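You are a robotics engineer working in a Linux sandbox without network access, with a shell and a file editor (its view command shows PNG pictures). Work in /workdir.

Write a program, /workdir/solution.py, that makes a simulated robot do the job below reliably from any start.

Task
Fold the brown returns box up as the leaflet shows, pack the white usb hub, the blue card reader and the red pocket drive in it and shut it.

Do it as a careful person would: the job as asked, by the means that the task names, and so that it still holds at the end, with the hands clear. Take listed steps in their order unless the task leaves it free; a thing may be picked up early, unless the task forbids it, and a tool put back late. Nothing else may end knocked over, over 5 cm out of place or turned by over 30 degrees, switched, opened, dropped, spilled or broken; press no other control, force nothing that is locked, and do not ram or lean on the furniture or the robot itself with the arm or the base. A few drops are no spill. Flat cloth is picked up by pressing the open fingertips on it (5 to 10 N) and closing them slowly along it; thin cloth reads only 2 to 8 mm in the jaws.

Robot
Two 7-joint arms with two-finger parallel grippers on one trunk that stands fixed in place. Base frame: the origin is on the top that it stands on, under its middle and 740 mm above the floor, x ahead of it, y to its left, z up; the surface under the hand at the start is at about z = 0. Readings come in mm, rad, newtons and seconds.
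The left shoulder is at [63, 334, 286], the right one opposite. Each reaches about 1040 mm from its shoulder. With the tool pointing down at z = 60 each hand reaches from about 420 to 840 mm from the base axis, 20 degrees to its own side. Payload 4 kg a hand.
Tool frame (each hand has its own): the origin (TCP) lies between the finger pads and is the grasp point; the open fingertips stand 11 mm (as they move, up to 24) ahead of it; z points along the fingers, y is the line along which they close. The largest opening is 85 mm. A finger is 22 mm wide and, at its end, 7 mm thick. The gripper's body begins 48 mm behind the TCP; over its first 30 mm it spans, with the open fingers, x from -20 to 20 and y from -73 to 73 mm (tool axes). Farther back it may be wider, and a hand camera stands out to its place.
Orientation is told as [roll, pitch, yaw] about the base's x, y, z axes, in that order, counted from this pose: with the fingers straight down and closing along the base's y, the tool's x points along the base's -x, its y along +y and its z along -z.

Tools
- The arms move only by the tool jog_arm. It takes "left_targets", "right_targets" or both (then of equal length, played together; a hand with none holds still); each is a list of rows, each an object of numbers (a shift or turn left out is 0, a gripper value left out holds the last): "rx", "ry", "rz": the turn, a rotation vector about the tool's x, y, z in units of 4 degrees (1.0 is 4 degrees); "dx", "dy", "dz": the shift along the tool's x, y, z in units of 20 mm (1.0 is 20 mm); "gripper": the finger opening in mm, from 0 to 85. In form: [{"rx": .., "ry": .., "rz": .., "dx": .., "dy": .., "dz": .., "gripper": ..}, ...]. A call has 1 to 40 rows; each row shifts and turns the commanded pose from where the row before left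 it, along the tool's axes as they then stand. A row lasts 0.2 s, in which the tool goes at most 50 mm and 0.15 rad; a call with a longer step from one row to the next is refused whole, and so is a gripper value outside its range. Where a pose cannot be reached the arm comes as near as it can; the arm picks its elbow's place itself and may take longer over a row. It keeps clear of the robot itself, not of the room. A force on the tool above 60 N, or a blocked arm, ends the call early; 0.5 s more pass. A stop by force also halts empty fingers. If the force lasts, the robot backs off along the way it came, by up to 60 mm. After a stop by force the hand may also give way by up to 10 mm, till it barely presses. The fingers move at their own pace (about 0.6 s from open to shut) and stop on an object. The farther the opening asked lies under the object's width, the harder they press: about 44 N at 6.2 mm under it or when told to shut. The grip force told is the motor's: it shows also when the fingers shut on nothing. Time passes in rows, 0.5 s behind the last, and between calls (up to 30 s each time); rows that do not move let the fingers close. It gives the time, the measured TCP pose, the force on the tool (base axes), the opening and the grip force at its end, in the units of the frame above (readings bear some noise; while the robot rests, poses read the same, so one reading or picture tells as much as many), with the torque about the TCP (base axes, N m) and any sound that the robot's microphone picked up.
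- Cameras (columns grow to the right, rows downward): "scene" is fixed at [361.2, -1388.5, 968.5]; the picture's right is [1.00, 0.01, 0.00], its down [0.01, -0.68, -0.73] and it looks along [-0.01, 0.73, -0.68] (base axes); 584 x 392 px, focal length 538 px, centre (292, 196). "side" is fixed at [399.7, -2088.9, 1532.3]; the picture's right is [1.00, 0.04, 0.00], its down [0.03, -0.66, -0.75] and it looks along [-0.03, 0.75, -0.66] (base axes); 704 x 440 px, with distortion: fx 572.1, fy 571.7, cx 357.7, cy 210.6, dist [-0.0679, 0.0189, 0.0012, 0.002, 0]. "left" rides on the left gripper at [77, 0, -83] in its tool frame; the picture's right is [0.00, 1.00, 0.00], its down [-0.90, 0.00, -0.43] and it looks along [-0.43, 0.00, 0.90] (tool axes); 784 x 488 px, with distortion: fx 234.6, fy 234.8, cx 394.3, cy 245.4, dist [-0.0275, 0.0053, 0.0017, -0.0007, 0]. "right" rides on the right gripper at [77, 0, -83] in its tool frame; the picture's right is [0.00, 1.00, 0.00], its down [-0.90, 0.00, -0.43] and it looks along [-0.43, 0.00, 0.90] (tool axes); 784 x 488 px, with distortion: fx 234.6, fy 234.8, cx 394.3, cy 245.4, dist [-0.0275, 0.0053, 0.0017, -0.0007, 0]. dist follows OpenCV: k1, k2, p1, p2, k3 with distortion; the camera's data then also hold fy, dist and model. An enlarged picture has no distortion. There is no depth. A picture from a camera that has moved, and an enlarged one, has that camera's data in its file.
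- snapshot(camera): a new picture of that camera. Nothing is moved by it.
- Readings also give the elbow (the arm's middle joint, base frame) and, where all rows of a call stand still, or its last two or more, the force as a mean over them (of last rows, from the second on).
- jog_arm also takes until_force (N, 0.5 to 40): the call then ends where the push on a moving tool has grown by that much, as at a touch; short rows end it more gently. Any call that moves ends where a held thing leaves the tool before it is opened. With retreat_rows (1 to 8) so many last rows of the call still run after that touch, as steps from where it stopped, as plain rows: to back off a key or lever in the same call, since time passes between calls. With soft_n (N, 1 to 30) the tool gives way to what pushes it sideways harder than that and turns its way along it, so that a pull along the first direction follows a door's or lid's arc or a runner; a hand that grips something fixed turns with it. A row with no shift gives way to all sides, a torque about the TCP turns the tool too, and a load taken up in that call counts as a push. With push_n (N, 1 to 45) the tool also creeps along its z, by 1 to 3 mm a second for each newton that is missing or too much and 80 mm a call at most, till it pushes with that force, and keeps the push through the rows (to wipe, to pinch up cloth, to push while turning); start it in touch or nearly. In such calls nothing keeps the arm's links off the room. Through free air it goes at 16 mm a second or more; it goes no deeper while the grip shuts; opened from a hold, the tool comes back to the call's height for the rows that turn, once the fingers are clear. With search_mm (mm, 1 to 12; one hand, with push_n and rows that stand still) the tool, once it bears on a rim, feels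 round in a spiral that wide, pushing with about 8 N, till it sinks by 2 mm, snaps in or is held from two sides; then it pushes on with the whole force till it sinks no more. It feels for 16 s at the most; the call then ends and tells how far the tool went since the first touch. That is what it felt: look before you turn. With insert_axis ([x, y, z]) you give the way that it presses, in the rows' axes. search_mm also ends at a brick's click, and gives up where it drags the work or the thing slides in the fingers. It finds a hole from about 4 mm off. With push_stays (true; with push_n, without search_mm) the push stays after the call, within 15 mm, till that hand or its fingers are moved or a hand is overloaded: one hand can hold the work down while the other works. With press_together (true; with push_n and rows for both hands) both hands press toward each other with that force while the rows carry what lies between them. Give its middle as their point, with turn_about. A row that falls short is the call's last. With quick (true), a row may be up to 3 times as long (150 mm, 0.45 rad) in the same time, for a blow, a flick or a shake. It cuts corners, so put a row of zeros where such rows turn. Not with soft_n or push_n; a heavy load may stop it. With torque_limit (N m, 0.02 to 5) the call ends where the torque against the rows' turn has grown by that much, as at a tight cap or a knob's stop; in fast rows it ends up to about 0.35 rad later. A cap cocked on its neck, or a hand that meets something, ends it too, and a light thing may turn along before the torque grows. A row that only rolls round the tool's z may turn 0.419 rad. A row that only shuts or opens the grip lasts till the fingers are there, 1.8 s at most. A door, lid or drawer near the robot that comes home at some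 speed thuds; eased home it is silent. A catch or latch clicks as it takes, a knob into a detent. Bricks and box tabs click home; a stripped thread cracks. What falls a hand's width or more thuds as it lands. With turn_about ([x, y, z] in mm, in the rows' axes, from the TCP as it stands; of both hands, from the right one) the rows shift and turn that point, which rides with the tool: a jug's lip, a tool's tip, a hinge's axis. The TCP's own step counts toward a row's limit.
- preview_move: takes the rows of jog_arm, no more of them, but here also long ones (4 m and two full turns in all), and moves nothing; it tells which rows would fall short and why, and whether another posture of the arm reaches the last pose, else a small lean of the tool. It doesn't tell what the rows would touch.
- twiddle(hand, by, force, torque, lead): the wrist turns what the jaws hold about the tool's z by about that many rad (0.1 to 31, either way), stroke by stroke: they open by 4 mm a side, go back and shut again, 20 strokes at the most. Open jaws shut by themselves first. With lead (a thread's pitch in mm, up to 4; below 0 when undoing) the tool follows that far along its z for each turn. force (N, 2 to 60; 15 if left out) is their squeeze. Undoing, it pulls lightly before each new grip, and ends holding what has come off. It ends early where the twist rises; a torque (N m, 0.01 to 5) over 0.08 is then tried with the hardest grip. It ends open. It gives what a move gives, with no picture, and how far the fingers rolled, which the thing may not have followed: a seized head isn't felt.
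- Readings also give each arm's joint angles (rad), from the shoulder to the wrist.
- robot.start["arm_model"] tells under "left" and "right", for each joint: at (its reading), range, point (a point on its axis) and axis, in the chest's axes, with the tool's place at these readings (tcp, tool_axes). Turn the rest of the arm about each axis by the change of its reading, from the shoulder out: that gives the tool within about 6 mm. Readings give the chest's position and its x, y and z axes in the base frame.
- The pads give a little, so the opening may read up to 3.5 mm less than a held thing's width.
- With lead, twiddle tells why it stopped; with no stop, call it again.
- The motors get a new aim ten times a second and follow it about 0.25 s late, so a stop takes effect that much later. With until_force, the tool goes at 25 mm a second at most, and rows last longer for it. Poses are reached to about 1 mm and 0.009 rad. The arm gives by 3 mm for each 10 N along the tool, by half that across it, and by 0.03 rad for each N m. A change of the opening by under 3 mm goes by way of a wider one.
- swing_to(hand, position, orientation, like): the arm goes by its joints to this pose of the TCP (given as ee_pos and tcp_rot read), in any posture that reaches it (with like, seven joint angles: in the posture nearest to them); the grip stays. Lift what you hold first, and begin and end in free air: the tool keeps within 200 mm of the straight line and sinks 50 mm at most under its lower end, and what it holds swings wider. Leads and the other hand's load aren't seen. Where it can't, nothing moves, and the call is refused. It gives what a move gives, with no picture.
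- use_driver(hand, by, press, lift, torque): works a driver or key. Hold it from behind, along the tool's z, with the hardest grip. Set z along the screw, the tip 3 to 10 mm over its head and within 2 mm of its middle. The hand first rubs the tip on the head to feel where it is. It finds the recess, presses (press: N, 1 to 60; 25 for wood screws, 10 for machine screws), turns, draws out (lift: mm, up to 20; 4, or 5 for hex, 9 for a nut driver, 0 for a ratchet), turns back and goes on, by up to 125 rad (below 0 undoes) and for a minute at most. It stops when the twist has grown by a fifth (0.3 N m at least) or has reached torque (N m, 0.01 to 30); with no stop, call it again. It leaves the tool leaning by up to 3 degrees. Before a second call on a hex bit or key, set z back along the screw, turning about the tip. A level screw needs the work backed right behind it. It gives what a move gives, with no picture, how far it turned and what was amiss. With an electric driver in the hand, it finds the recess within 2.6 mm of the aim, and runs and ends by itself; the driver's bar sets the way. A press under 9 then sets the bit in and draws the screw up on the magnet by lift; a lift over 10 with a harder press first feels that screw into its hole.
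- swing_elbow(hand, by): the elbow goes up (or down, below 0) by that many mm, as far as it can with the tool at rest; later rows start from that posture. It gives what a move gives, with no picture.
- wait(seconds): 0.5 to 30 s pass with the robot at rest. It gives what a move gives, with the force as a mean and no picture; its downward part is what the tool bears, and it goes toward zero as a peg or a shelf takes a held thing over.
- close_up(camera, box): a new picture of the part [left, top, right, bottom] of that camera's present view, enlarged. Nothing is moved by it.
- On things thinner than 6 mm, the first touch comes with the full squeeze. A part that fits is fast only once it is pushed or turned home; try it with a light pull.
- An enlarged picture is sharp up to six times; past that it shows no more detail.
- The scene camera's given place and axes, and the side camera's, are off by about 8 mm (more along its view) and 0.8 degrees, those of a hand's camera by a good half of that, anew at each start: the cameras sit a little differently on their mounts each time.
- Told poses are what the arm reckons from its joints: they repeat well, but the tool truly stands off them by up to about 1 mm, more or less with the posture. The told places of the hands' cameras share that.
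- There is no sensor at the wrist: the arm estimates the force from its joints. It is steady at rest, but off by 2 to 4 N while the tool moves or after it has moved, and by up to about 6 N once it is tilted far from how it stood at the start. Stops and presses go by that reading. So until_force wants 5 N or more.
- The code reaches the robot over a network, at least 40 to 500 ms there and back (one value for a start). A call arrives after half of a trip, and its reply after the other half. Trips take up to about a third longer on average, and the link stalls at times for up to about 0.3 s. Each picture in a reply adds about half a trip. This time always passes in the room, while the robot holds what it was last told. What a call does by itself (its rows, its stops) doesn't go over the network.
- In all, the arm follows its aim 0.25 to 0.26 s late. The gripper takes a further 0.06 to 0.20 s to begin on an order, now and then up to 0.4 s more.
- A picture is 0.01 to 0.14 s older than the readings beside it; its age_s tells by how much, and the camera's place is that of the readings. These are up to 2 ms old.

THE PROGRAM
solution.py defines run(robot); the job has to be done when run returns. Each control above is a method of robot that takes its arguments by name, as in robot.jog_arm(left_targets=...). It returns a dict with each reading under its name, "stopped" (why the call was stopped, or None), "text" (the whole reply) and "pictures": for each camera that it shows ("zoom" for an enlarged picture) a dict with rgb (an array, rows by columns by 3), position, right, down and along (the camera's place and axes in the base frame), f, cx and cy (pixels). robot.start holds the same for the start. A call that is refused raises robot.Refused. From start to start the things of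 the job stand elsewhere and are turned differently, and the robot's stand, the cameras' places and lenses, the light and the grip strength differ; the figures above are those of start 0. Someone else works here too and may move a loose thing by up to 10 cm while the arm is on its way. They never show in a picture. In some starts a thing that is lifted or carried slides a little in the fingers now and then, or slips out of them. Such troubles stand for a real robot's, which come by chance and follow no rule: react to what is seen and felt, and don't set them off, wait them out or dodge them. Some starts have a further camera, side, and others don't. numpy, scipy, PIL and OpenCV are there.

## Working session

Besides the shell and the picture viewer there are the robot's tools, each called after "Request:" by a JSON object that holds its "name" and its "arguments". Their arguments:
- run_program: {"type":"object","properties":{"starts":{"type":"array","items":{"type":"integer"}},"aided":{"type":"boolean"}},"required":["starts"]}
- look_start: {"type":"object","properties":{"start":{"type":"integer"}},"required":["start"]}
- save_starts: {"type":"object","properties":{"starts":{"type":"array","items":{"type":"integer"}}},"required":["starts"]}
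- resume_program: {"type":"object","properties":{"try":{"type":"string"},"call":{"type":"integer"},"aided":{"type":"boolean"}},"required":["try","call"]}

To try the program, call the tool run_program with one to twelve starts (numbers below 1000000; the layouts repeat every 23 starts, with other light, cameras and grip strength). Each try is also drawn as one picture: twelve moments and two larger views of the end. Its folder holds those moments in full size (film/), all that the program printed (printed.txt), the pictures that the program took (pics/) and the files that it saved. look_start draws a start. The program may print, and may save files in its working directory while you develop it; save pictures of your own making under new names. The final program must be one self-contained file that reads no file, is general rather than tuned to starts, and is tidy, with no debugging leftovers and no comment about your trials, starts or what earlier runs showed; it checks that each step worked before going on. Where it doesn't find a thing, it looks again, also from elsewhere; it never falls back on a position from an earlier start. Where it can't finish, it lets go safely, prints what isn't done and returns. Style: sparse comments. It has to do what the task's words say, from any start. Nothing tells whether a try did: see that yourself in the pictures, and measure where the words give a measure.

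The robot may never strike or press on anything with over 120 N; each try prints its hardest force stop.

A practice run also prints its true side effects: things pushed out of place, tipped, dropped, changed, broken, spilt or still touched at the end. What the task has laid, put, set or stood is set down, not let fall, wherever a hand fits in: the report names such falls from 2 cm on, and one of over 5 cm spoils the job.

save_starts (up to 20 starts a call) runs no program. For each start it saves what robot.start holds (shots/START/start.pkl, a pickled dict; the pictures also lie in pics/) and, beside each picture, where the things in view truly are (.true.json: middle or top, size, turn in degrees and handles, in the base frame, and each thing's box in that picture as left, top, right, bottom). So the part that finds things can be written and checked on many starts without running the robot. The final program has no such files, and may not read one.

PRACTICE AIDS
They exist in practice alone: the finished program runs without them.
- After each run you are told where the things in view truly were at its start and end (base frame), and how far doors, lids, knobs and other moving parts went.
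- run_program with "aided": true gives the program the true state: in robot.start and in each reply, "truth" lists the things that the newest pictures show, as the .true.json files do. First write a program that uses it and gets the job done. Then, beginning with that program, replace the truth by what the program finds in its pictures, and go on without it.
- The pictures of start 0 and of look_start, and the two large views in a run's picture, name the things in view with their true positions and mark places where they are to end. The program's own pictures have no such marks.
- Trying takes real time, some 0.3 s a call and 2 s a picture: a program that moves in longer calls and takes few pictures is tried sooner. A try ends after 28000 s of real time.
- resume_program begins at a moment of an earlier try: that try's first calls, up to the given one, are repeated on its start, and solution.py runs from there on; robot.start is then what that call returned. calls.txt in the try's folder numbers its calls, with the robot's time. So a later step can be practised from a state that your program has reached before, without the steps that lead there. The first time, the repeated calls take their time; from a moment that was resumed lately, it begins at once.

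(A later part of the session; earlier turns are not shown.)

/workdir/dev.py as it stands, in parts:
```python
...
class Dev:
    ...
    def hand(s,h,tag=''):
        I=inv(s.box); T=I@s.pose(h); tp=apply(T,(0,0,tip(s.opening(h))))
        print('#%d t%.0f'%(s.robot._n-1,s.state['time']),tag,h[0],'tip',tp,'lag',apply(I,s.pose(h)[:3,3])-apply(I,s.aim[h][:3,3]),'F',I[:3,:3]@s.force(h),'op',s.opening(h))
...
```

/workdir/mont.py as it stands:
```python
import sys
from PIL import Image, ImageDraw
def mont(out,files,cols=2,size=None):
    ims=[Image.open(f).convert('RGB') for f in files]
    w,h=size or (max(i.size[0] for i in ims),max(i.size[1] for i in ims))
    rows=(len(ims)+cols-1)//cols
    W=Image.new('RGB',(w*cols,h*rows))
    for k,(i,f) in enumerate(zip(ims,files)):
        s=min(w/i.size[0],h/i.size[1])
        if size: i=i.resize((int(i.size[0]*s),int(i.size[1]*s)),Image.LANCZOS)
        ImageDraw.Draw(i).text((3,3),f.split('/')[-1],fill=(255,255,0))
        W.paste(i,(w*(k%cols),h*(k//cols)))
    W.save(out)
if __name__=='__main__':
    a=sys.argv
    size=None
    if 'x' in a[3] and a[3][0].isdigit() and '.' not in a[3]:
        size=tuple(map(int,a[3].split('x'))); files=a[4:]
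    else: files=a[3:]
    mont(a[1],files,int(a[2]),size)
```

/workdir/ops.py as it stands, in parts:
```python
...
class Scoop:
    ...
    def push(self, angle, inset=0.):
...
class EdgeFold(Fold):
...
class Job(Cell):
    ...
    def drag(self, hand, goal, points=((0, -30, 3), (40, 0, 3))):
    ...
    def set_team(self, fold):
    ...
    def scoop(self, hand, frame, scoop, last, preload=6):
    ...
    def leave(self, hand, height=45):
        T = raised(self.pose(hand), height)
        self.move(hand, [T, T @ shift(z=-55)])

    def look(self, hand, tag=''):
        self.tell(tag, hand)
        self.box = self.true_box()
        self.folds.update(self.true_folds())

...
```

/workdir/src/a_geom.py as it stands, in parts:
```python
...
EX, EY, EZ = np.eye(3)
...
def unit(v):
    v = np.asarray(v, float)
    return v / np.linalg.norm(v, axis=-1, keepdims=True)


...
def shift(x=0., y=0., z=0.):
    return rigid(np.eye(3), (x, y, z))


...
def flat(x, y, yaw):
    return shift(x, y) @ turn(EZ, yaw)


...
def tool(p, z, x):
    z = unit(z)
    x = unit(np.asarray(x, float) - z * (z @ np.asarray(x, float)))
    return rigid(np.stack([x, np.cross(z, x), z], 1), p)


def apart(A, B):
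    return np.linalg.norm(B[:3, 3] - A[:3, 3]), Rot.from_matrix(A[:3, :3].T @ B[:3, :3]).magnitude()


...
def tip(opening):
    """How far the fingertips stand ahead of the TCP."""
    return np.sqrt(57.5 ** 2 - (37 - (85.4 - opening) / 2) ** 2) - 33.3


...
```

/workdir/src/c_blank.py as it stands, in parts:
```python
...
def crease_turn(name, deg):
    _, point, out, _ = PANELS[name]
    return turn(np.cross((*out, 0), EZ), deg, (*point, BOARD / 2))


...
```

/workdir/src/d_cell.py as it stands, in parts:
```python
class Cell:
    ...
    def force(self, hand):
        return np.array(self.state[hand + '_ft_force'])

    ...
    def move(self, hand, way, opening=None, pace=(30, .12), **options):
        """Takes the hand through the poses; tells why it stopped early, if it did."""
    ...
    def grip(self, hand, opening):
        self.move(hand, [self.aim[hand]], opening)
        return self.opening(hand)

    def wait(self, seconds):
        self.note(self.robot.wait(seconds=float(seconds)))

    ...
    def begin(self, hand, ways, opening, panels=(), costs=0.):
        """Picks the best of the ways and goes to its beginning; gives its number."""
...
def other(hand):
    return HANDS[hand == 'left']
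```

View /workdir/runs/037_start22/film.png

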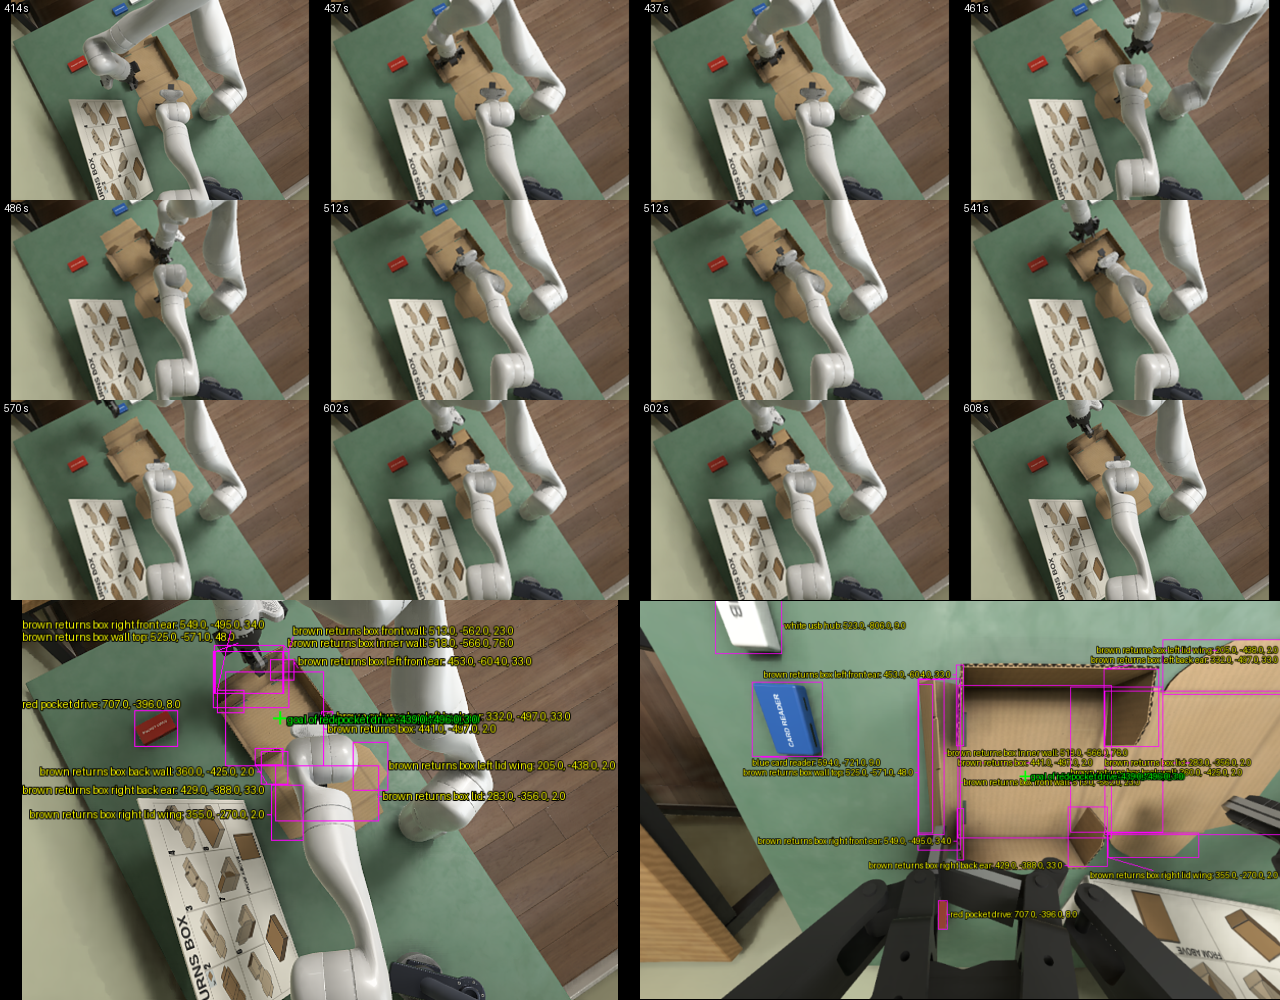

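```bash
cd /workdir; P=runs/037_start22/pics; python3 mont.py v/a.png 2 $P/274_right.png $P/289_right.png $P/294_right.png $P/308_right.png
```

```text
(no output)
```

View /workdir/v/a.png

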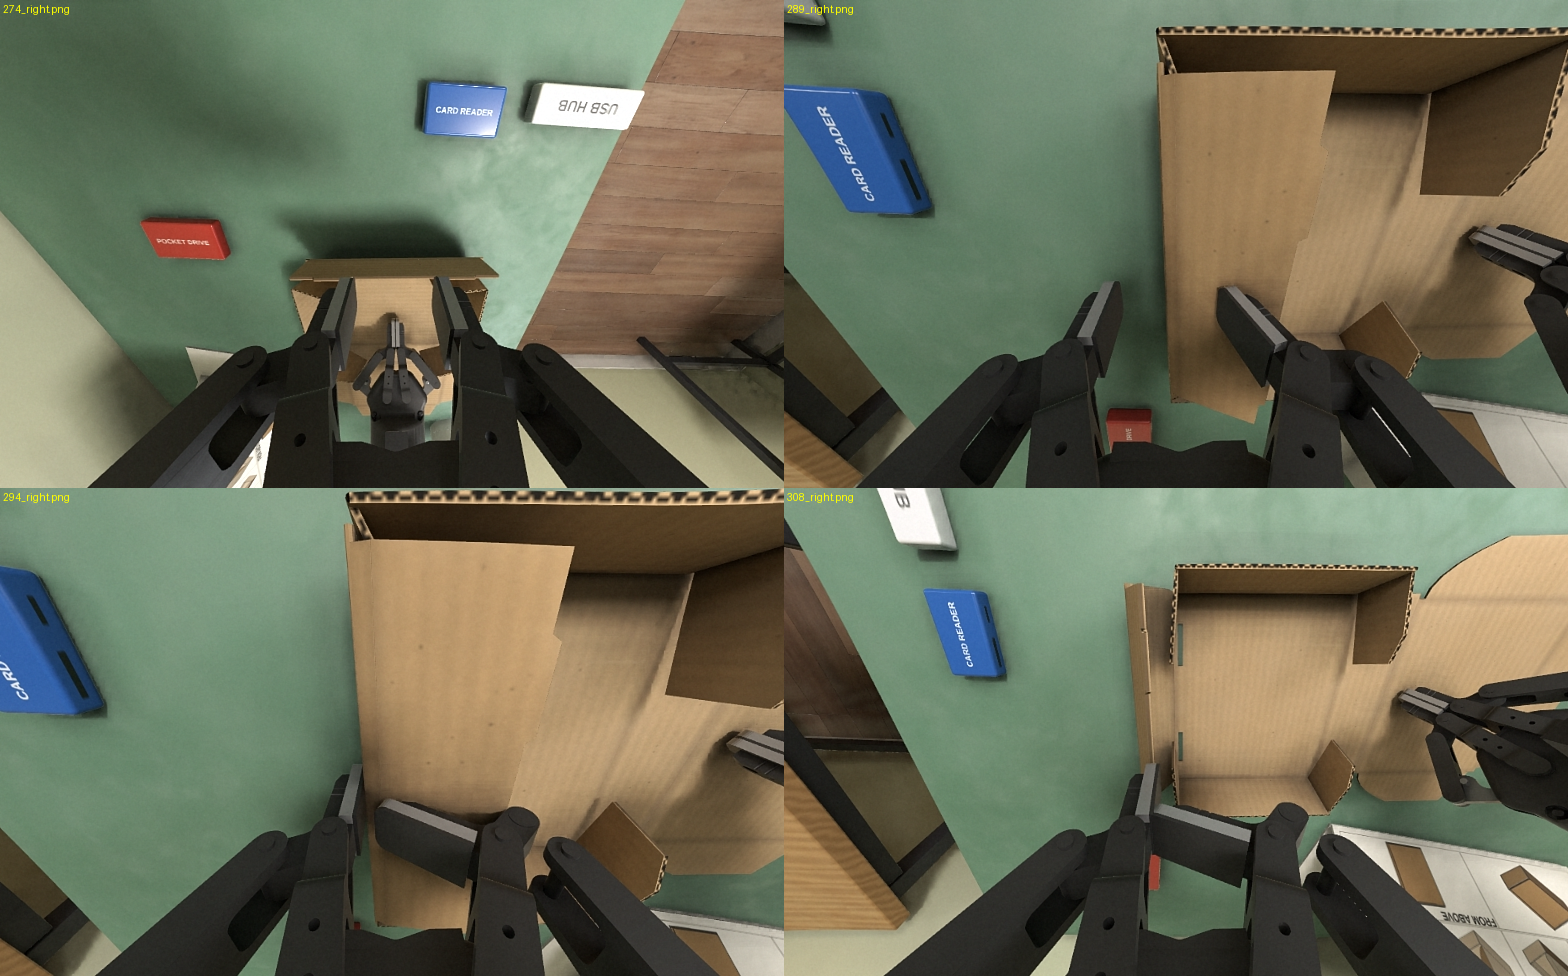

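```bash
cd /workdir
cat > e1.py <<'EOF'
class X(Dev,Job): pass
def uv(u,v): return (u+v)/2**.5,(v-u)/2**.5
def run(robot):
    x=X(robot); x.leaflet=flat(420,-53,-55); h='right'; x.walls=[(unit([1,1]),435)]
    x.folds={('side',1):63,('side',-1):80,('ear',1,-1):85,('ear',-1,-1):85,('ear',1,1):86,('ear',-1,1):86}
    x.look(h)
    x.move('left',[shift(-80,80,80)@x.aim['left']])
    for s,ang,wait in((1,90,.5),(-1,90,.5),(1,93,10),(-1,93,10)):
        n=('side',s); a0=x.folds[n]
        def G(a,sp): return x.box@crease_turn(n,a)@tool((s*(130+tip(3)),0,1.5),-s*EX,sp*EY)
        ways=[[G(a0,sp)@shift(z=-70),G(a0,sp),G(ang,sp),G(ang,sp)@shift(z=-70)] for sp in(1,-1)]
        x.grip(h,25)
        i=x.begin(h,ways,25); w=ways[i]
        x.move(h,w[1:2]); x.grip(h,0); x.move(h,[G(a,(1,-1)[i]) for a in np.linspace(a0,ang,5)],pace=(5,.05)); x.wait(wait); x.hand(h); x.look(h,'held')
        x.grip(h,25); x.move(h,w[3:]); x.look(h,'free'); x.wait(10); x.look(h,'later')
EOF
./m
```

```text
(no output)
```

Request:
{"name": "resume_program", "arguments": {"try": "runs/036_start22", "call": 195, "aided": true}}

```text
start 22: the program crashed; ended at 492 s after 3 calls; force stops 0; side effects: none; picture: runs/038_start22/film.png
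truly, at the start (base frame, mm): brown returns box middle [245.0, -306.0, 2.0], turned 44.0 degrees; white usb hub middle [475.0, -635.0, 9.0], turned 104.0 degrees; brown returns box inside top [244.0, -305.0, 3.0], turned 44.0 degrees; blue card reader middle [448.0, -490.0, 9.0], turned -36.0 degrees; red pocket drive middle [559.0, -428.0, 8.0], turned -60.0 degrees; box leaflet middle [420.0, -53.0, 133.0], turned -55.0 degrees; brown returns box inner wall middle [361.0, -427.0, 2.0], turned to -0.0 degrees (shut 90.0, open 0.0); brown returns box wall top middle [340.0, -405.0, 2.0], turned to -0.0 degrees (shut 90.0, open 0.0); brown returns box front wall middle [320.0, -384.0, 2.0], turned to -0.0 degrees (shut 90.0, open 0.0); brown returns box left front ear middle [231.0, -469.0, 2.0], turned to -0.0 degrees (shut 90.0, open 0.0); brown returns box right front ear middle [408.0, -298.0, 2.0], turned to -0.0 degrees (shut 90.0, open 0.0); brown returns box right side middle [333.0, -220.0, 2.0], turned to 0.0 degrees (shut 90.0, open 0.0)
truly, at the end (base frame, mm): brown returns box middle [446.0, -500.0, 2.0], turned 49.0 degrees; white usb hub middle [523.0, -806.0, 9.0], turned 45.0 degrees; brown returns box inside top [445.0, -499.0, 3.0], turned 49.0 degrees; blue card reader middle [594.0, -721.0, 9.0], turned -135.0 degrees; red pocket drive middle [707.0, -396.0, 8.0], turned -135.0 degrees; brown returns box left back ear middle [337.0, -501.0, 33.0], turned to 84.5 degrees (shut 90.0, open 0.0); brown returns box left side middle [379.0, -576.0, 28.0], turned to 79.4 degrees (shut 90.0, open 0.0); brown returns box back wall middle [365.0, -428.0, 2.0], turned to -0.0 degrees (shut 90.0, open 0.0); brown returns box lid flap middle [214.0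, -295.0, 2.0], turned to 0.1 degrees (shut 90.0, open 0.0); brown returns box right back ear middle [440.0, -385.0, 38.0], turned to 85.3 degrees (shut 90.0, open 0.0); brown returns box left lid wing middle [211.0, -442.0, 2.0], turned to 0.1 degrees (shut 90.0, open 0.0); brown returns box left front ear middle [459.0, -608.0, 33.0], turned to 85.0 degrees (shut 90.0, open 0.0); brown returns box lid middle [288.0, -360.0, 2.0], turned to 0.0 degrees (shut 90.0, open 0.0); brown returns box right side middle [518.0, -419.0, 25.0], turned to 63.1 degrees (shut 90.0, open 0.0); brown returns box front wall middle [527.0, -572.0, 2.0], turned to 0.1 degrees (shut 90.0, open 0.0); brown returns box right front ear middle [561.0, -492.0, 38.0], turned to 84.8 degrees (shut 90.0, open 0.0)
truly, parts that move: brown returns box inner wall turns from 90 (shut) to 0 (open) degrees: -0 at the start, -0 to -0 on the way, -0 at the end; brown returns box wall top turns from 90 (shut) to 0 (open) degrees: -0 at the start, -0 to -0 on the way, -0 at the end; brown returns box front wall turns from 90 (shut) to 0 (open) degrees: -0 at the start, -0 to 0.1 on the way, 0.1 at the end; brown returns box left front ear turns from 90 (shut) to 0 (open) degrees: -0 at the start, -0 to 85 on the way, 85 at the end; brown returns box right front ear turns from 90 (shut) to 0 (open) degrees: -0 at the start, -0 to 84.8 on the way, 84.8 at the end; brown returns box right side turns from 90 (shut) to 0 (open) degrees: 0 at the start, 0 to 63.1 on the way, 63.1 at the end; brown returns box lid turns from 90 (shut) to 0 (open) degrees: 0 at the start, 0 to 0 on the way, 0 at the end; brown returns box left back ear turns from 90 (shut) to 0 (open) degrees: 84.5 at the start, 84.5 to 84.5 on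 the way, 84.5 at the end
#1 t489  box [446.0, -500.0, 2.0] 49.0 0 ear-+=84 side-=79 ear++=85 ear--=85 side+=63
Traceback (most recent call last):
  File "solution.py", line 790, in run
    i=x.begin(h,ways,25); w=ways[i]
  File "solution.py", line 424, in begin
    raise Failed('the %s hand cannot get there' % hand)
<run_path>.Failed: the right hand cannot get there
```

```bash
cd /workdir; cat > e1.py <<'EOF'
class X(Dev,Job): pass
def uv(u,v): return (u+v)/2**.5,(v-u)/2**.5
def run(robot):
    x=X(robot); x.leaflet=flat(420,-53,-55); h='right'; x.walls=[(unit([1,1]),435)]
    x.folds={('side',1):63,('side',-1):80,('ear',1,-1):85,('ear',-1,-1):85,('ear',1,1):86,('ear',-1,1):86}
    x.look(h)
    x.move('left',[shift(-100,150,80)@x.aim['left']])
    for s,ang,wait in((1,90,.5),(-1,90,.5),(1,93,10),(-1,93,10)):
        n=('side',s)
        def G(a,sp): return x.box@crease_turn(n,a)@tool((s*(130+tip(3)),0,1.5),-s*EX,sp*EY)
        ways=[[G(ang,sp)@shift(z=-70),G(ang,sp),G(ang,sp)@shift(z=-70)] for sp in(1,-1)]
        x.grip(h,60)
        i=x.begin(h,ways,60); w=ways[i]
        x.move(h,w[1:2]); x.grip(h,0); x.wait(wait); x.hand(h); x.look(h,'held')
        x.grip(h,60); x.move(h,w[2:]); x.look(h,'free'); x.wait(10); x.look(h,'later')
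EOF
./m
```

```text
(no output)
```

Request:
{"name": "resume_program", "arguments": {"try": "runs/036_start22", "call": 195, "aided": true}}

```text
start 22: the program ran to its end; ended at 601 s after 46 calls; force stops 0; side effects: none; picture: runs/039_start22/film.png
truly, at the start (base frame, mm): brown returns box middle [245.0, -306.0, 2.0], turned 44.0 degrees; white usb hub middle [475.0, -635.0, 9.0], turned 104.0 degrees; brown returns box inside top [244.0, -305.0, 3.0], turned 44.0 degrees; blue card reader middle [448.0, -490.0, 9.0], turned -36.0 degrees; red pocket drive middle [559.0, -428.0, 8.0], turned -60.0 degrees; box leaflet middle [420.0, -53.0, 133.0], turned -55.0 degrees; brown returns box inner wall middle [361.0, -427.0, 2.0], turned to -0.0 degrees (shut 90.0, open 0.0); brown returns box wall top middle [340.0, -405.0, 2.0], turned to -0.0 degrees (shut 90.0, open 0.0); brown returns box front wall middle [320.0, -384.0, 2.0], turned to -0.0 degrees (shut 90.0, open 0.0); brown returns box left front ear middle [231.0, -469.0, 2.0], turned to -0.0 degrees (shut 90.0, open 0.0); brown returns box right front ear middle [408.0, -298.0, 2.0], turned to -0.0 degrees (shut 90.0, open 0.0); brown returns box right side middle [333.0, -220.0, 2.0], turned to 0.0 degrees (shut 90.0, open 0.0)
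truly, at the end (base frame, mm): brown returns box middle [447.0, -502.0, 2.0], turned 49.0 degrees; white usb hub middle [523.0, -806.0, 9.0], turned 45.0 degrees; brown returns box inside top [445.0, -501.0, 3.0], turned 49.0 degrees; blue card reader middle [594.0, -721.0, 9.0], turned -135.0 degrees; red pocket drive middle [707.0, -396.0, 8.0], turned -135.0 degrees; brown returns box left side middle [380.0, -578.0, 28.0], turned to 80.0 degrees (shut 90.0, open 0.0); brown returns box left back ear middle [338.0, -503.0, 33.0], turned to 84.4 degrees (shut 90.0, open 0.0); brown returns box left front ear middle [460.0, -609.0, 33.0], turned to 84.9 degrees (shut 90.0, open 0.0); brown returns box back wall middle [365.0, -431.0, 2.0], turned to -0.1 degrees (shut 90.0, open 0.0); brown returns box front wall middle [529.0, -573.0, 2.0], turned to 0.1 degrees (shut 90.0, open 0.0); brown returns box right back ear middle [434.0, -393.0, 34.0], turned to 85.2 degrees (shut 90.0, open 0.0); brown returns box right front ear middle [556.0, -499.0, 34.0], turned to 84.7 degrees (shut 90.0, open 0.0); brown returns box wall top middle [551.0, -592.0, 2.0], turned to 0.1 degrees (shut 90.0, open 0.0); brown returns box right side middle [514.0, -425.0, 28.0], turned to 77.8 degrees (shut 90.0, open 0.0); brown returns box lid flap middle [213.0, -299.0, 2.0], turned to 0.1 degrees (shut 90.0, open 0.0); brown returns box inner wall middle [573.0, -612.0, 2.0], turned to 0.0 degrees (shut 90.0, open 0.0)
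truly, parts that move: brown returns box inner wall turns from 90 (shut) to 0 (open) degrees: -0 at the start, -0 to -0 on the way, 0 at the end; brown returns box wall top turns from 90 (shut) to 0 (open) degrees: -0 at the start, -0 to 0.2 on the way, 0.1 at the end; brown returns box front wall turns from 90 (shut) to 0 (open) degrees: -0 at the start, -0 to 0.1 on the way, 0.1 at the end; brown returns box left front ear turns from 90 (shut) to 0 (open) degrees: -0 at the start, -0 to 85 on the way, 84.9 at the end; brown returns box right front ear turns from 90 (shut) to 0 (open) degrees: -0 at the start, -0 to 84.8 on the way, 84.7 at the end; brown returns box right side turns from 90 (shut) to 0 (open) degrees: 0 at the start, 0 to 92 on the way, 77.8 at the end; brown returns box lid turns from 90 (shut) to 0 (open) degrees: 0 at the start, 0 to 0 on the way, 0 at the end; brown returns box left back ear turns from 90 (shut) to 0 (open) degrees: 84.5 at the start, 84.4 to 84.5 on the way, 84.4 at the end
#1 t489  box [446.0, -500.0, 2.0] 49.0 0 ear-+=84 side-=79 ear++=85 ear--=85 side+=63
#7 t500  r tip [96.7 -0.2 36.8] lag [ 0.2 -0.1  1.8] F [ 0.2 -0.6  1.1] op 2.9
#8 t500 held box [447.0, -501.0, 2.0] 49.0 0 ear-+=84 side-=79 ear++=85 ear--=85 side+=90 ear+-=85
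#11 t504 free box [447.0, -501.0, 2.0] 49.0 0 ear-+=84 side-=79 ear++=85 ear--=85 side+=78 ear+-=85
#13 t515 later box [447.0, -501.0, 2.0] 49.0 0 ear-+=84 side-=79 ear++=85 ear--=85 side+=78 ear+-=85
#18 t523  r tip [-96.7   0.4  35.5] lag [-0.2  0.3  0.5] F [0.3 0.8 0.3] op 2.9
#19 t523 held box [447.0, -501.0, 2.0] 49.0 0 ear-+=84 side-=90 ear++=85 ear--=85 side+=78 ear+-=85
#22 t526 free box [447.0, -501.0, 2.0] 49.0 0 ear-+=84 side-=80 ear++=85 ear--=85 side+=78 ear+-=85
#24 t537 later box [447.0, -501.0, 2.0] 49.0 0 ear-+=84 side-=80 ear++=85 ear--=85 side+=78 ear+-=85
#29 t554  r tip [94.8  0.1 35.6] lag [0.2 0.2 0.6] F [ 1.  -0.5 -0.2] op 2.9
#30 t554 held box [447.0, -502.0, 2.0] 49.0 0 ear-+=84 side-=80 ear++=85 ear--=85 side+=92 ear+-=85
#33 t558 free box [446.0, -502.0, 2.0] 49.0 0 ear-+=84 side-=80 ear++=85 ear--=85 side+=78 ear+-=85
#35 t569 later box [446.0, -502.0, 2.0] 49.0 0 ear-+=84 side-=80 ear++=85 ear--=85 side+=78 ear+-=85
#40 t586  r tip [-94.8   0.2  35.3] lag [-0.2  0.2  0.3] F [-0.3 -0.3  1.1] op 2.9
#41 t586 held box [447.0, -502.0, 2.0] 49.0 0 ear-+=84 side-=92 ear++=85 ear--=85 side+=78 ear+-=85
#44 t589 free box [447.0, -502.0, 2.0] 49.0 0 ear-+=84 side-=80 ear++=85 ear--=85 side+=78 ear+-=85
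#46 t600 later box [447.0, -502.0, 2.0] 49.0 0 ear-+=84 side-=80 ear++=85 ear--=85 side+=78 ear+-=85
```

```bash
cd /workdir; for r in 031 032 034 035; do echo == $r; cut -c1-170 runs/${r}_start22/printed.txt | grep -v '^ ' | head -24; done; sed -n 40,75p runs/035_start22/calls.txt | tr '\n' ';'
```

```text
== 031
#1 t365  box [402.0, -476.0, 2.0] 42.0 0 ear--=85 side-=80
#2 t365  box [402.0, -476.0, 2.0] 42.0 0 ear--=85 side-=80
left 0 0 [101.1  96.4] left hand would fall short: row 7, 8, 9, 10, 11, 12, 13, 14, 15, 16, 17, 18, 19, 20, 21, 22, 23, 24, 25, 26, 27, 28, 29, 30 (row 7: joint 4 at its 
left 0 60 [101.2 107.8] False
left 0 -60 [101.   87.3] False
left 100 0 [102.1 102.1] False
left 100 60 [103.1 103.1] False
left 100 -60 [97.2 97.2] False
left 200 0 [97.4 97.6] False
left 200 60 [ 97.5 106.1] False
left 200 -60 [97.3 89.8] False
right 0 0 [2.5 2.5] right hand would fall short: row 24, 25, 26, 27, 28, 29, 30 (row 24: joint 4 at its end (1 is at the shoulder); short by 11.0 mm and 0.0 rad; no clear
right 0 60 [-51. -51.] True
right 0 -60 [30.4 30.4] False
right 100 0 [-21.5 -31.6] True
right 100 60 [ -4.1 -14.2] True
right 100 -60 [ -5.  -16.1] True
right 200 0 [ -6.5 -16.7] True
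right 200 60 [ -4.1 -13.1] True
right 200 -60 [ 2.9 -7.3] True
Traceback (most recent call last):
ValueError: not enough values to unpack (expected 6, got 1)
== 032
#1 t365  box [402.0, -476.0, 2.0] 42.0 0 ear--=85 side-=80
#2 t365  box [402.0, -476.0, 2.0] 42.0 0 ear--=85 side-=80
Traceback (most recent call last):
ValueError: not enough values to unpack (expected 6, got 1)
== 034
#4 t365  box [402.0, -476.0, 2.0] 42.0 0 ear--=85 side-=80
Traceback (most recent call last):
ValueError: not enough values to unpack (expected 6, got 1)
== 035
#1 t365  box [402.0, -476.0, 2.0] 42.0 0 ear--=85 side-=80
team 36.81603109393686 right 3 hold [ -2.2 236.2  28.9] [-1.3 -2.2 -9.7]
#10 t391  box [402.0, -477.0, 2.0] 42.0 0 ear--=85 side-=80 ear+-=85 side+=77
grip 3.1
#12 t394  r tip [104.6 121.8  35.1] lag [ 0.4 -0.  -0. ] F [0.8 0.8 1.4] op 3.1
#13 t401  r tip [80.3 42.2 40.6] lag [ 0.8  0.3 -0.1] F [-2.5  1.1 -0.4] op 3.1
#15 t408  box [403.0, -477.0, 2.0] 42.0 0 ear--=85 side-=80 ear++=146 ear+-=85 side+=77
#19 t414 ear box [403.0, -477.0, 2.0] 42.0 0 ear--=85 side-=80 ear++=86 ear+-=85 side+=76
Traceback (most recent call last):
ValueError: not enough values to unpack (expected 6, got 1)
40 91.2 s jog_arm;41 92.8 s jog_arm;42 94.3 s jog_arm;43 102.8 s swing_to;44 105.8 s swing_to;45 113.2 s swing_to;46 115.0 s swing_to;47 117.3 s jog_arm;48 119.8 s jog_arm;49 121.6 s jog_arm;50 124.0 s jog_arm;51 124.2 s snapshot;52 126.1 s jog_arm;53 128.2 s jog_arm;54 130.4 s jog_arm;55 131.5 s jog_arm;56 135.1 s jog_arm;57 135.4 s snapshot;58 138.6 s jog_arm;59 138.9 s snapshot;60 141.8 s jog_arm;61 142.0 s snapshot;62 144.9 s jog_arm;63 145.2 s snapshot;64 148.0 s jog_arm;65 148.3 s snapshot;66 151.4 s jog_arm;67 154.7 s jog_arm;68 155.0 s snapshot;69 165.8 s wait;70 166.1 s snapshot;71 167.9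 s jog_arm;72 170.4 s jog_arm;73 191.1 s wait;74 194.5 s jog_arm;75 194.7 s snapshot;
```

```bash
cd /workdir; cat > e1.py <<'EOF'
class X(Dev,Job): pass
def uv(u,v): return (u+v)/2**.5,(v-u)/2**.5
def run(robot):
    x=X(robot); x.leaflet=flat(420,-53,-55); h='right'; x.walls=[(unit([1,1]),435)]
    x.look(h)
    goal=flat(*uv(668,-35),50)
    for k in range(3):
        x.drag(h,goal); x.look(h,'dragged')
        if apart(x.box,goal)[0]<8: break
    fold=EdgeFold(('side',1),53.5,(20,-10),155,[(-30,30),(-30,60),(-30,-30)],{})
    h,(frame,sc)=x.set_team(fold)
    F=x.scoop(h,x.box@frame,sc,125)
    for a in range(130,176,5):
        x.move(h,[F@sc.push(a)],pace=(2,.05)); x.hand(h,a); x.look(h)
        if np.linalg.norm(x.force(h))>28: break
    x.wait(10); x.look(h)
    x.move(h,[F@sc.push(b) for b in np.linspace(a,70,7)],pace=(8,.1))
    x.leave(h); x.look(h,'edge'); x.leave(other(h))
EOF
./m
```

```text
(no output)
```

Request:
{"name": "resume_program", "arguments": {"try": "runs/035_start22", "call": 42, "aided": true}}

```text
start 22: the program ran to its end; ended at 199 s after 59 calls; force stops 0; side effects: none; picture: runs/040_start22/film.png
truly, at the start (base frame, mm): brown returns box middle [245.0, -306.0, 2.0], turned 44.0 degrees; white usb hub middle [475.0, -635.0, 9.0], turned 104.0 degrees; brown returns box inside top [244.0, -305.0, 3.0], turned 44.0 degrees; blue card reader middle [448.0, -490.0, 9.0], turned -36.0 degrees; red pocket drive middle [559.0, -428.0, 8.0], turned -60.0 degrees; box leaflet middle [420.0, -53.0, 133.0], turned -55.0 degrees; brown returns box inner wall middle [361.0, -427.0, 2.0], turned to -0.0 degrees (shut 90.0, open 0.0); brown returns box wall top middle [340.0, -405.0, 2.0], turned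 to -0.0 degrees (shut 90.0, open 0.0); brown returns box front wall middle [320.0, -384.0, 2.0], turned to -0.0 degrees (shut 90.0, open 0.0); brown returns box left front ear middle [231.0, -469.0, 2.0], turned to -0.0 degrees (shut 90.0, open 0.0); brown returns box right front ear middle [408.0, -298.0, 2.0], turned to -0.0 degrees (shut 90.0, open 0.0); brown returns box right side middle [333.0, -220.0, 2.0], turned to 0.0 degrees (shut 90.0, open 0.0)
truly, at the end (base frame, mm): brown returns box middle [441.0, -496.0, 2.0], turned 46.0 degrees; white usb hub middle [523.0, -806.0, 9.0], turned 45.0 degrees; brown returns box inside top [440.0, -495.0, 3.0], turned 46.0 degrees; blue card reader middle [594.0, -721.0, 9.0], turned -135.0 degrees; red pocket drive middle [707.0, -396.0, 8.0], turned -135.0 degrees; brown returns box back wall middle [363.0, -421.0, 2.0], turned to 0.0 degrees (shut 90.0, open 0.0); brown returns box right side middle [506.0, -428.0, 28.0], turned to 96.0 degrees (shut 90.0, open 0.0); brown returns box left back ear middle [279.0, -510.0, 2.0], turned to 0.3 degrees (shut 90.0, open 0.0); brown returns box right back ear middle [449.0, -345.0, 30.0], turned to -44.3 degrees (shut 90.0, open 0.0); brown returns box right front ear middle [592.0, -482.0, 30.0], turned to -44.4 degrees (shut 90.0, open 0.0); brown returns box lid middle [289.0, -349.0, 2.0], turned to -0.0 degrees (shut 90.0, open 0.0); brown returns box left side middle [356.0, -584.0, 2.0], turned to 0.3 degrees (shut 90.0, open 0.0); brown returns box left lid wing middle [209.0, -428.0, 2.0], turned to 0.0 degrees (shut 90.0, open 0.0); brown returns box front wall middle [519.0, -571.0, 2.0], turned to 0.1 degrees (shut 90.0, open 0.0); brown returns box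 right lid wing middle [365.0, -266.0, 2.0], turned to 0.1 degrees (shut 90.0, open 0.0); brown returns box wall top middle [541.0, -592.0, 2.0], turned to 0.2 degrees (shut 90.0, open 0.0)
truly, parts that move: brown returns box inner wall turns from 90 (shut) to 0 (open) degrees: -0 at the start, -0 to 0.1 on the way, 0.1 at the end; brown returns box wall top turns from 90 (shut) to 0 (open) degrees: -0 at the start, -0 to 0.3 on the way, 0.2 at the end; brown returns box front wall turns from 90 (shut) to 0 (open) degrees: -0 at the start, -0 to 0.2 on the way, 0.1 at the end; brown returns box left front ear turns from 90 (shut) to 0 (open) degrees: -0 at the start, -0 to 0.2 on the way, 0.2 at the end; brown returns box right front ear turns from 90 (shut) to 0 (open) degrees: -0 at the start, -77.8 to 0.1 on the way, -44.4 at the end; brown returns box right side turns from 90 (shut) to 0 (open) degrees: 0 at the start, 0 to 160.7 on the way, 96 at the end; brown returns box left side turns from 90 (shut) to 0 (open) degrees: 0.2 at the start, 0.2 to 0.3 on the way, 0.3 at the end; brown returns box back wall turns from 90 (shut) to 0 (open) degrees: 0 at the start, 0 to 0.3 on the way, 0 at the end
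#1 t94  box [402.0, -477.0, 2.0] 42.0 0 
#9 t108 dragged box [437.0, -492.0, 2.0] 45.0 0 
#17 t120 dragged box [443.0, -495.0, 2.0] 47.0 0 
team 31 right 6 hold [-28.8  62.1  29.2] [-2.5 -4.3 -8.7]
#27 t148  box [444.0, -496.0, 2.0] 47.0 0 
#33 t166 125 r tip [ 83.8 -10.3  34.3] lag [ 1.5 -0.4  1.6] F [5.3 0.5 3. ] op 40.3
#34 t167 130 r tip [ 80.3 -10.4  32.2] lag [ 0.9 -0.5  1.5] F [4.5 1.9 3.1] op 40.3
#35 t167  box [443.0, -501.0, 1.0] 46.0 0 side+=126
#36 t168 135 r tip [81.7 -6.3 29.9] lag [ 0.5 -0.5  1.5] F [2.3 2.1 4.3] op 40.3
#37 t168  box [443.0, -501.0, 1.0] 46.0 0 side+=131
#38 t170 140 r tip [79.4 -6.1 27.8] lag [ 0.7 -0.3  1.9] F [4.  2.2 5.1] op 40.3
#39 t170  box [443.0, -501.0, 1.0] 46.0 0 side+=135 ear+-=-1 ear++=-1
#40 t171 145 r tip [78.4 -6.3 26.4] lag [ 1.9 -0.5  3.3] F [4.4 2.7 7.8] op 40.3
#41 t171  box [443.0, -501.0, 1.0] 46.0 0 side+=138 ear+-=-6 ear++=-6
#42 t173 150 r tip [77.  -6.5 24.9] lag [ 2.5 -0.5  4.7] F [5.4 4.1 8.9] op 40.3
#43 t173  box [443.0, -501.0, 1.0] 46.0 0 side+=141 ear+-=-13 ear++=-13
#44 t174 155 r tip [75.5 -6.5 23.7] lag [ 2.7 -0.6  6.4] F [ 5.1  3.9 11. ] op 40.8
#45 t174  box [443.0, -501.0, 1.0] 46.0 0 side+=144 ear+-=-19 ear++=-19
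#46 t176 160 r tip [74.2 -6.8 21.5] lag [ 2.9 -0.8  7.4] F [ 4.9  4.  15.1] op 41.1
#47 t176  box [443.0, -501.0, 1.0] 46.0 0 side+=147 ear+-=-28 ear++=-28
#48 t178 165 r tip [73.1 -6.9 19.9] lag [ 3.1 -0.9  9.2] F [ 4.6  3.2 16.5] op 41.1
#49 t178  box [443.0, -501.0, 1.0] 46.0 0 side+=150 ear+-=-39 ear++=-39
#50 t179 170 r tip [69.9 -6.6 13.9] lag [ 0.8 -0.5  6.6] F [ 2.5  4.3 14.7] op 40.8
#51 t179  box [443.0, -501.0, 1.0] 46.0 0 side+=159 ear+-=-72 ear++=-72
#52 t181 175 r tip [69.3 -7.1 12.6] lag [ 0.9 -1.   8.8] F [ 1.3  4.  21.2] op 41.1
#53 t181  box [443.0, -501.0, 1.0] 46.0 0 side+=161 ear+-=-77 ear++=-77
#55 t192  box [443.0, -501.0, 1.0] 46.0 0 side+=161 ear+-=-78 ear++=-78
  #56 stopped in row 7 (right hand): the held thing left the tool; the commanded pose is now the 
#58 t196 edge box [443.0, -501.0, 1.0] 46.0 0 side+=96 ear+-=-44 ear++=-44
```

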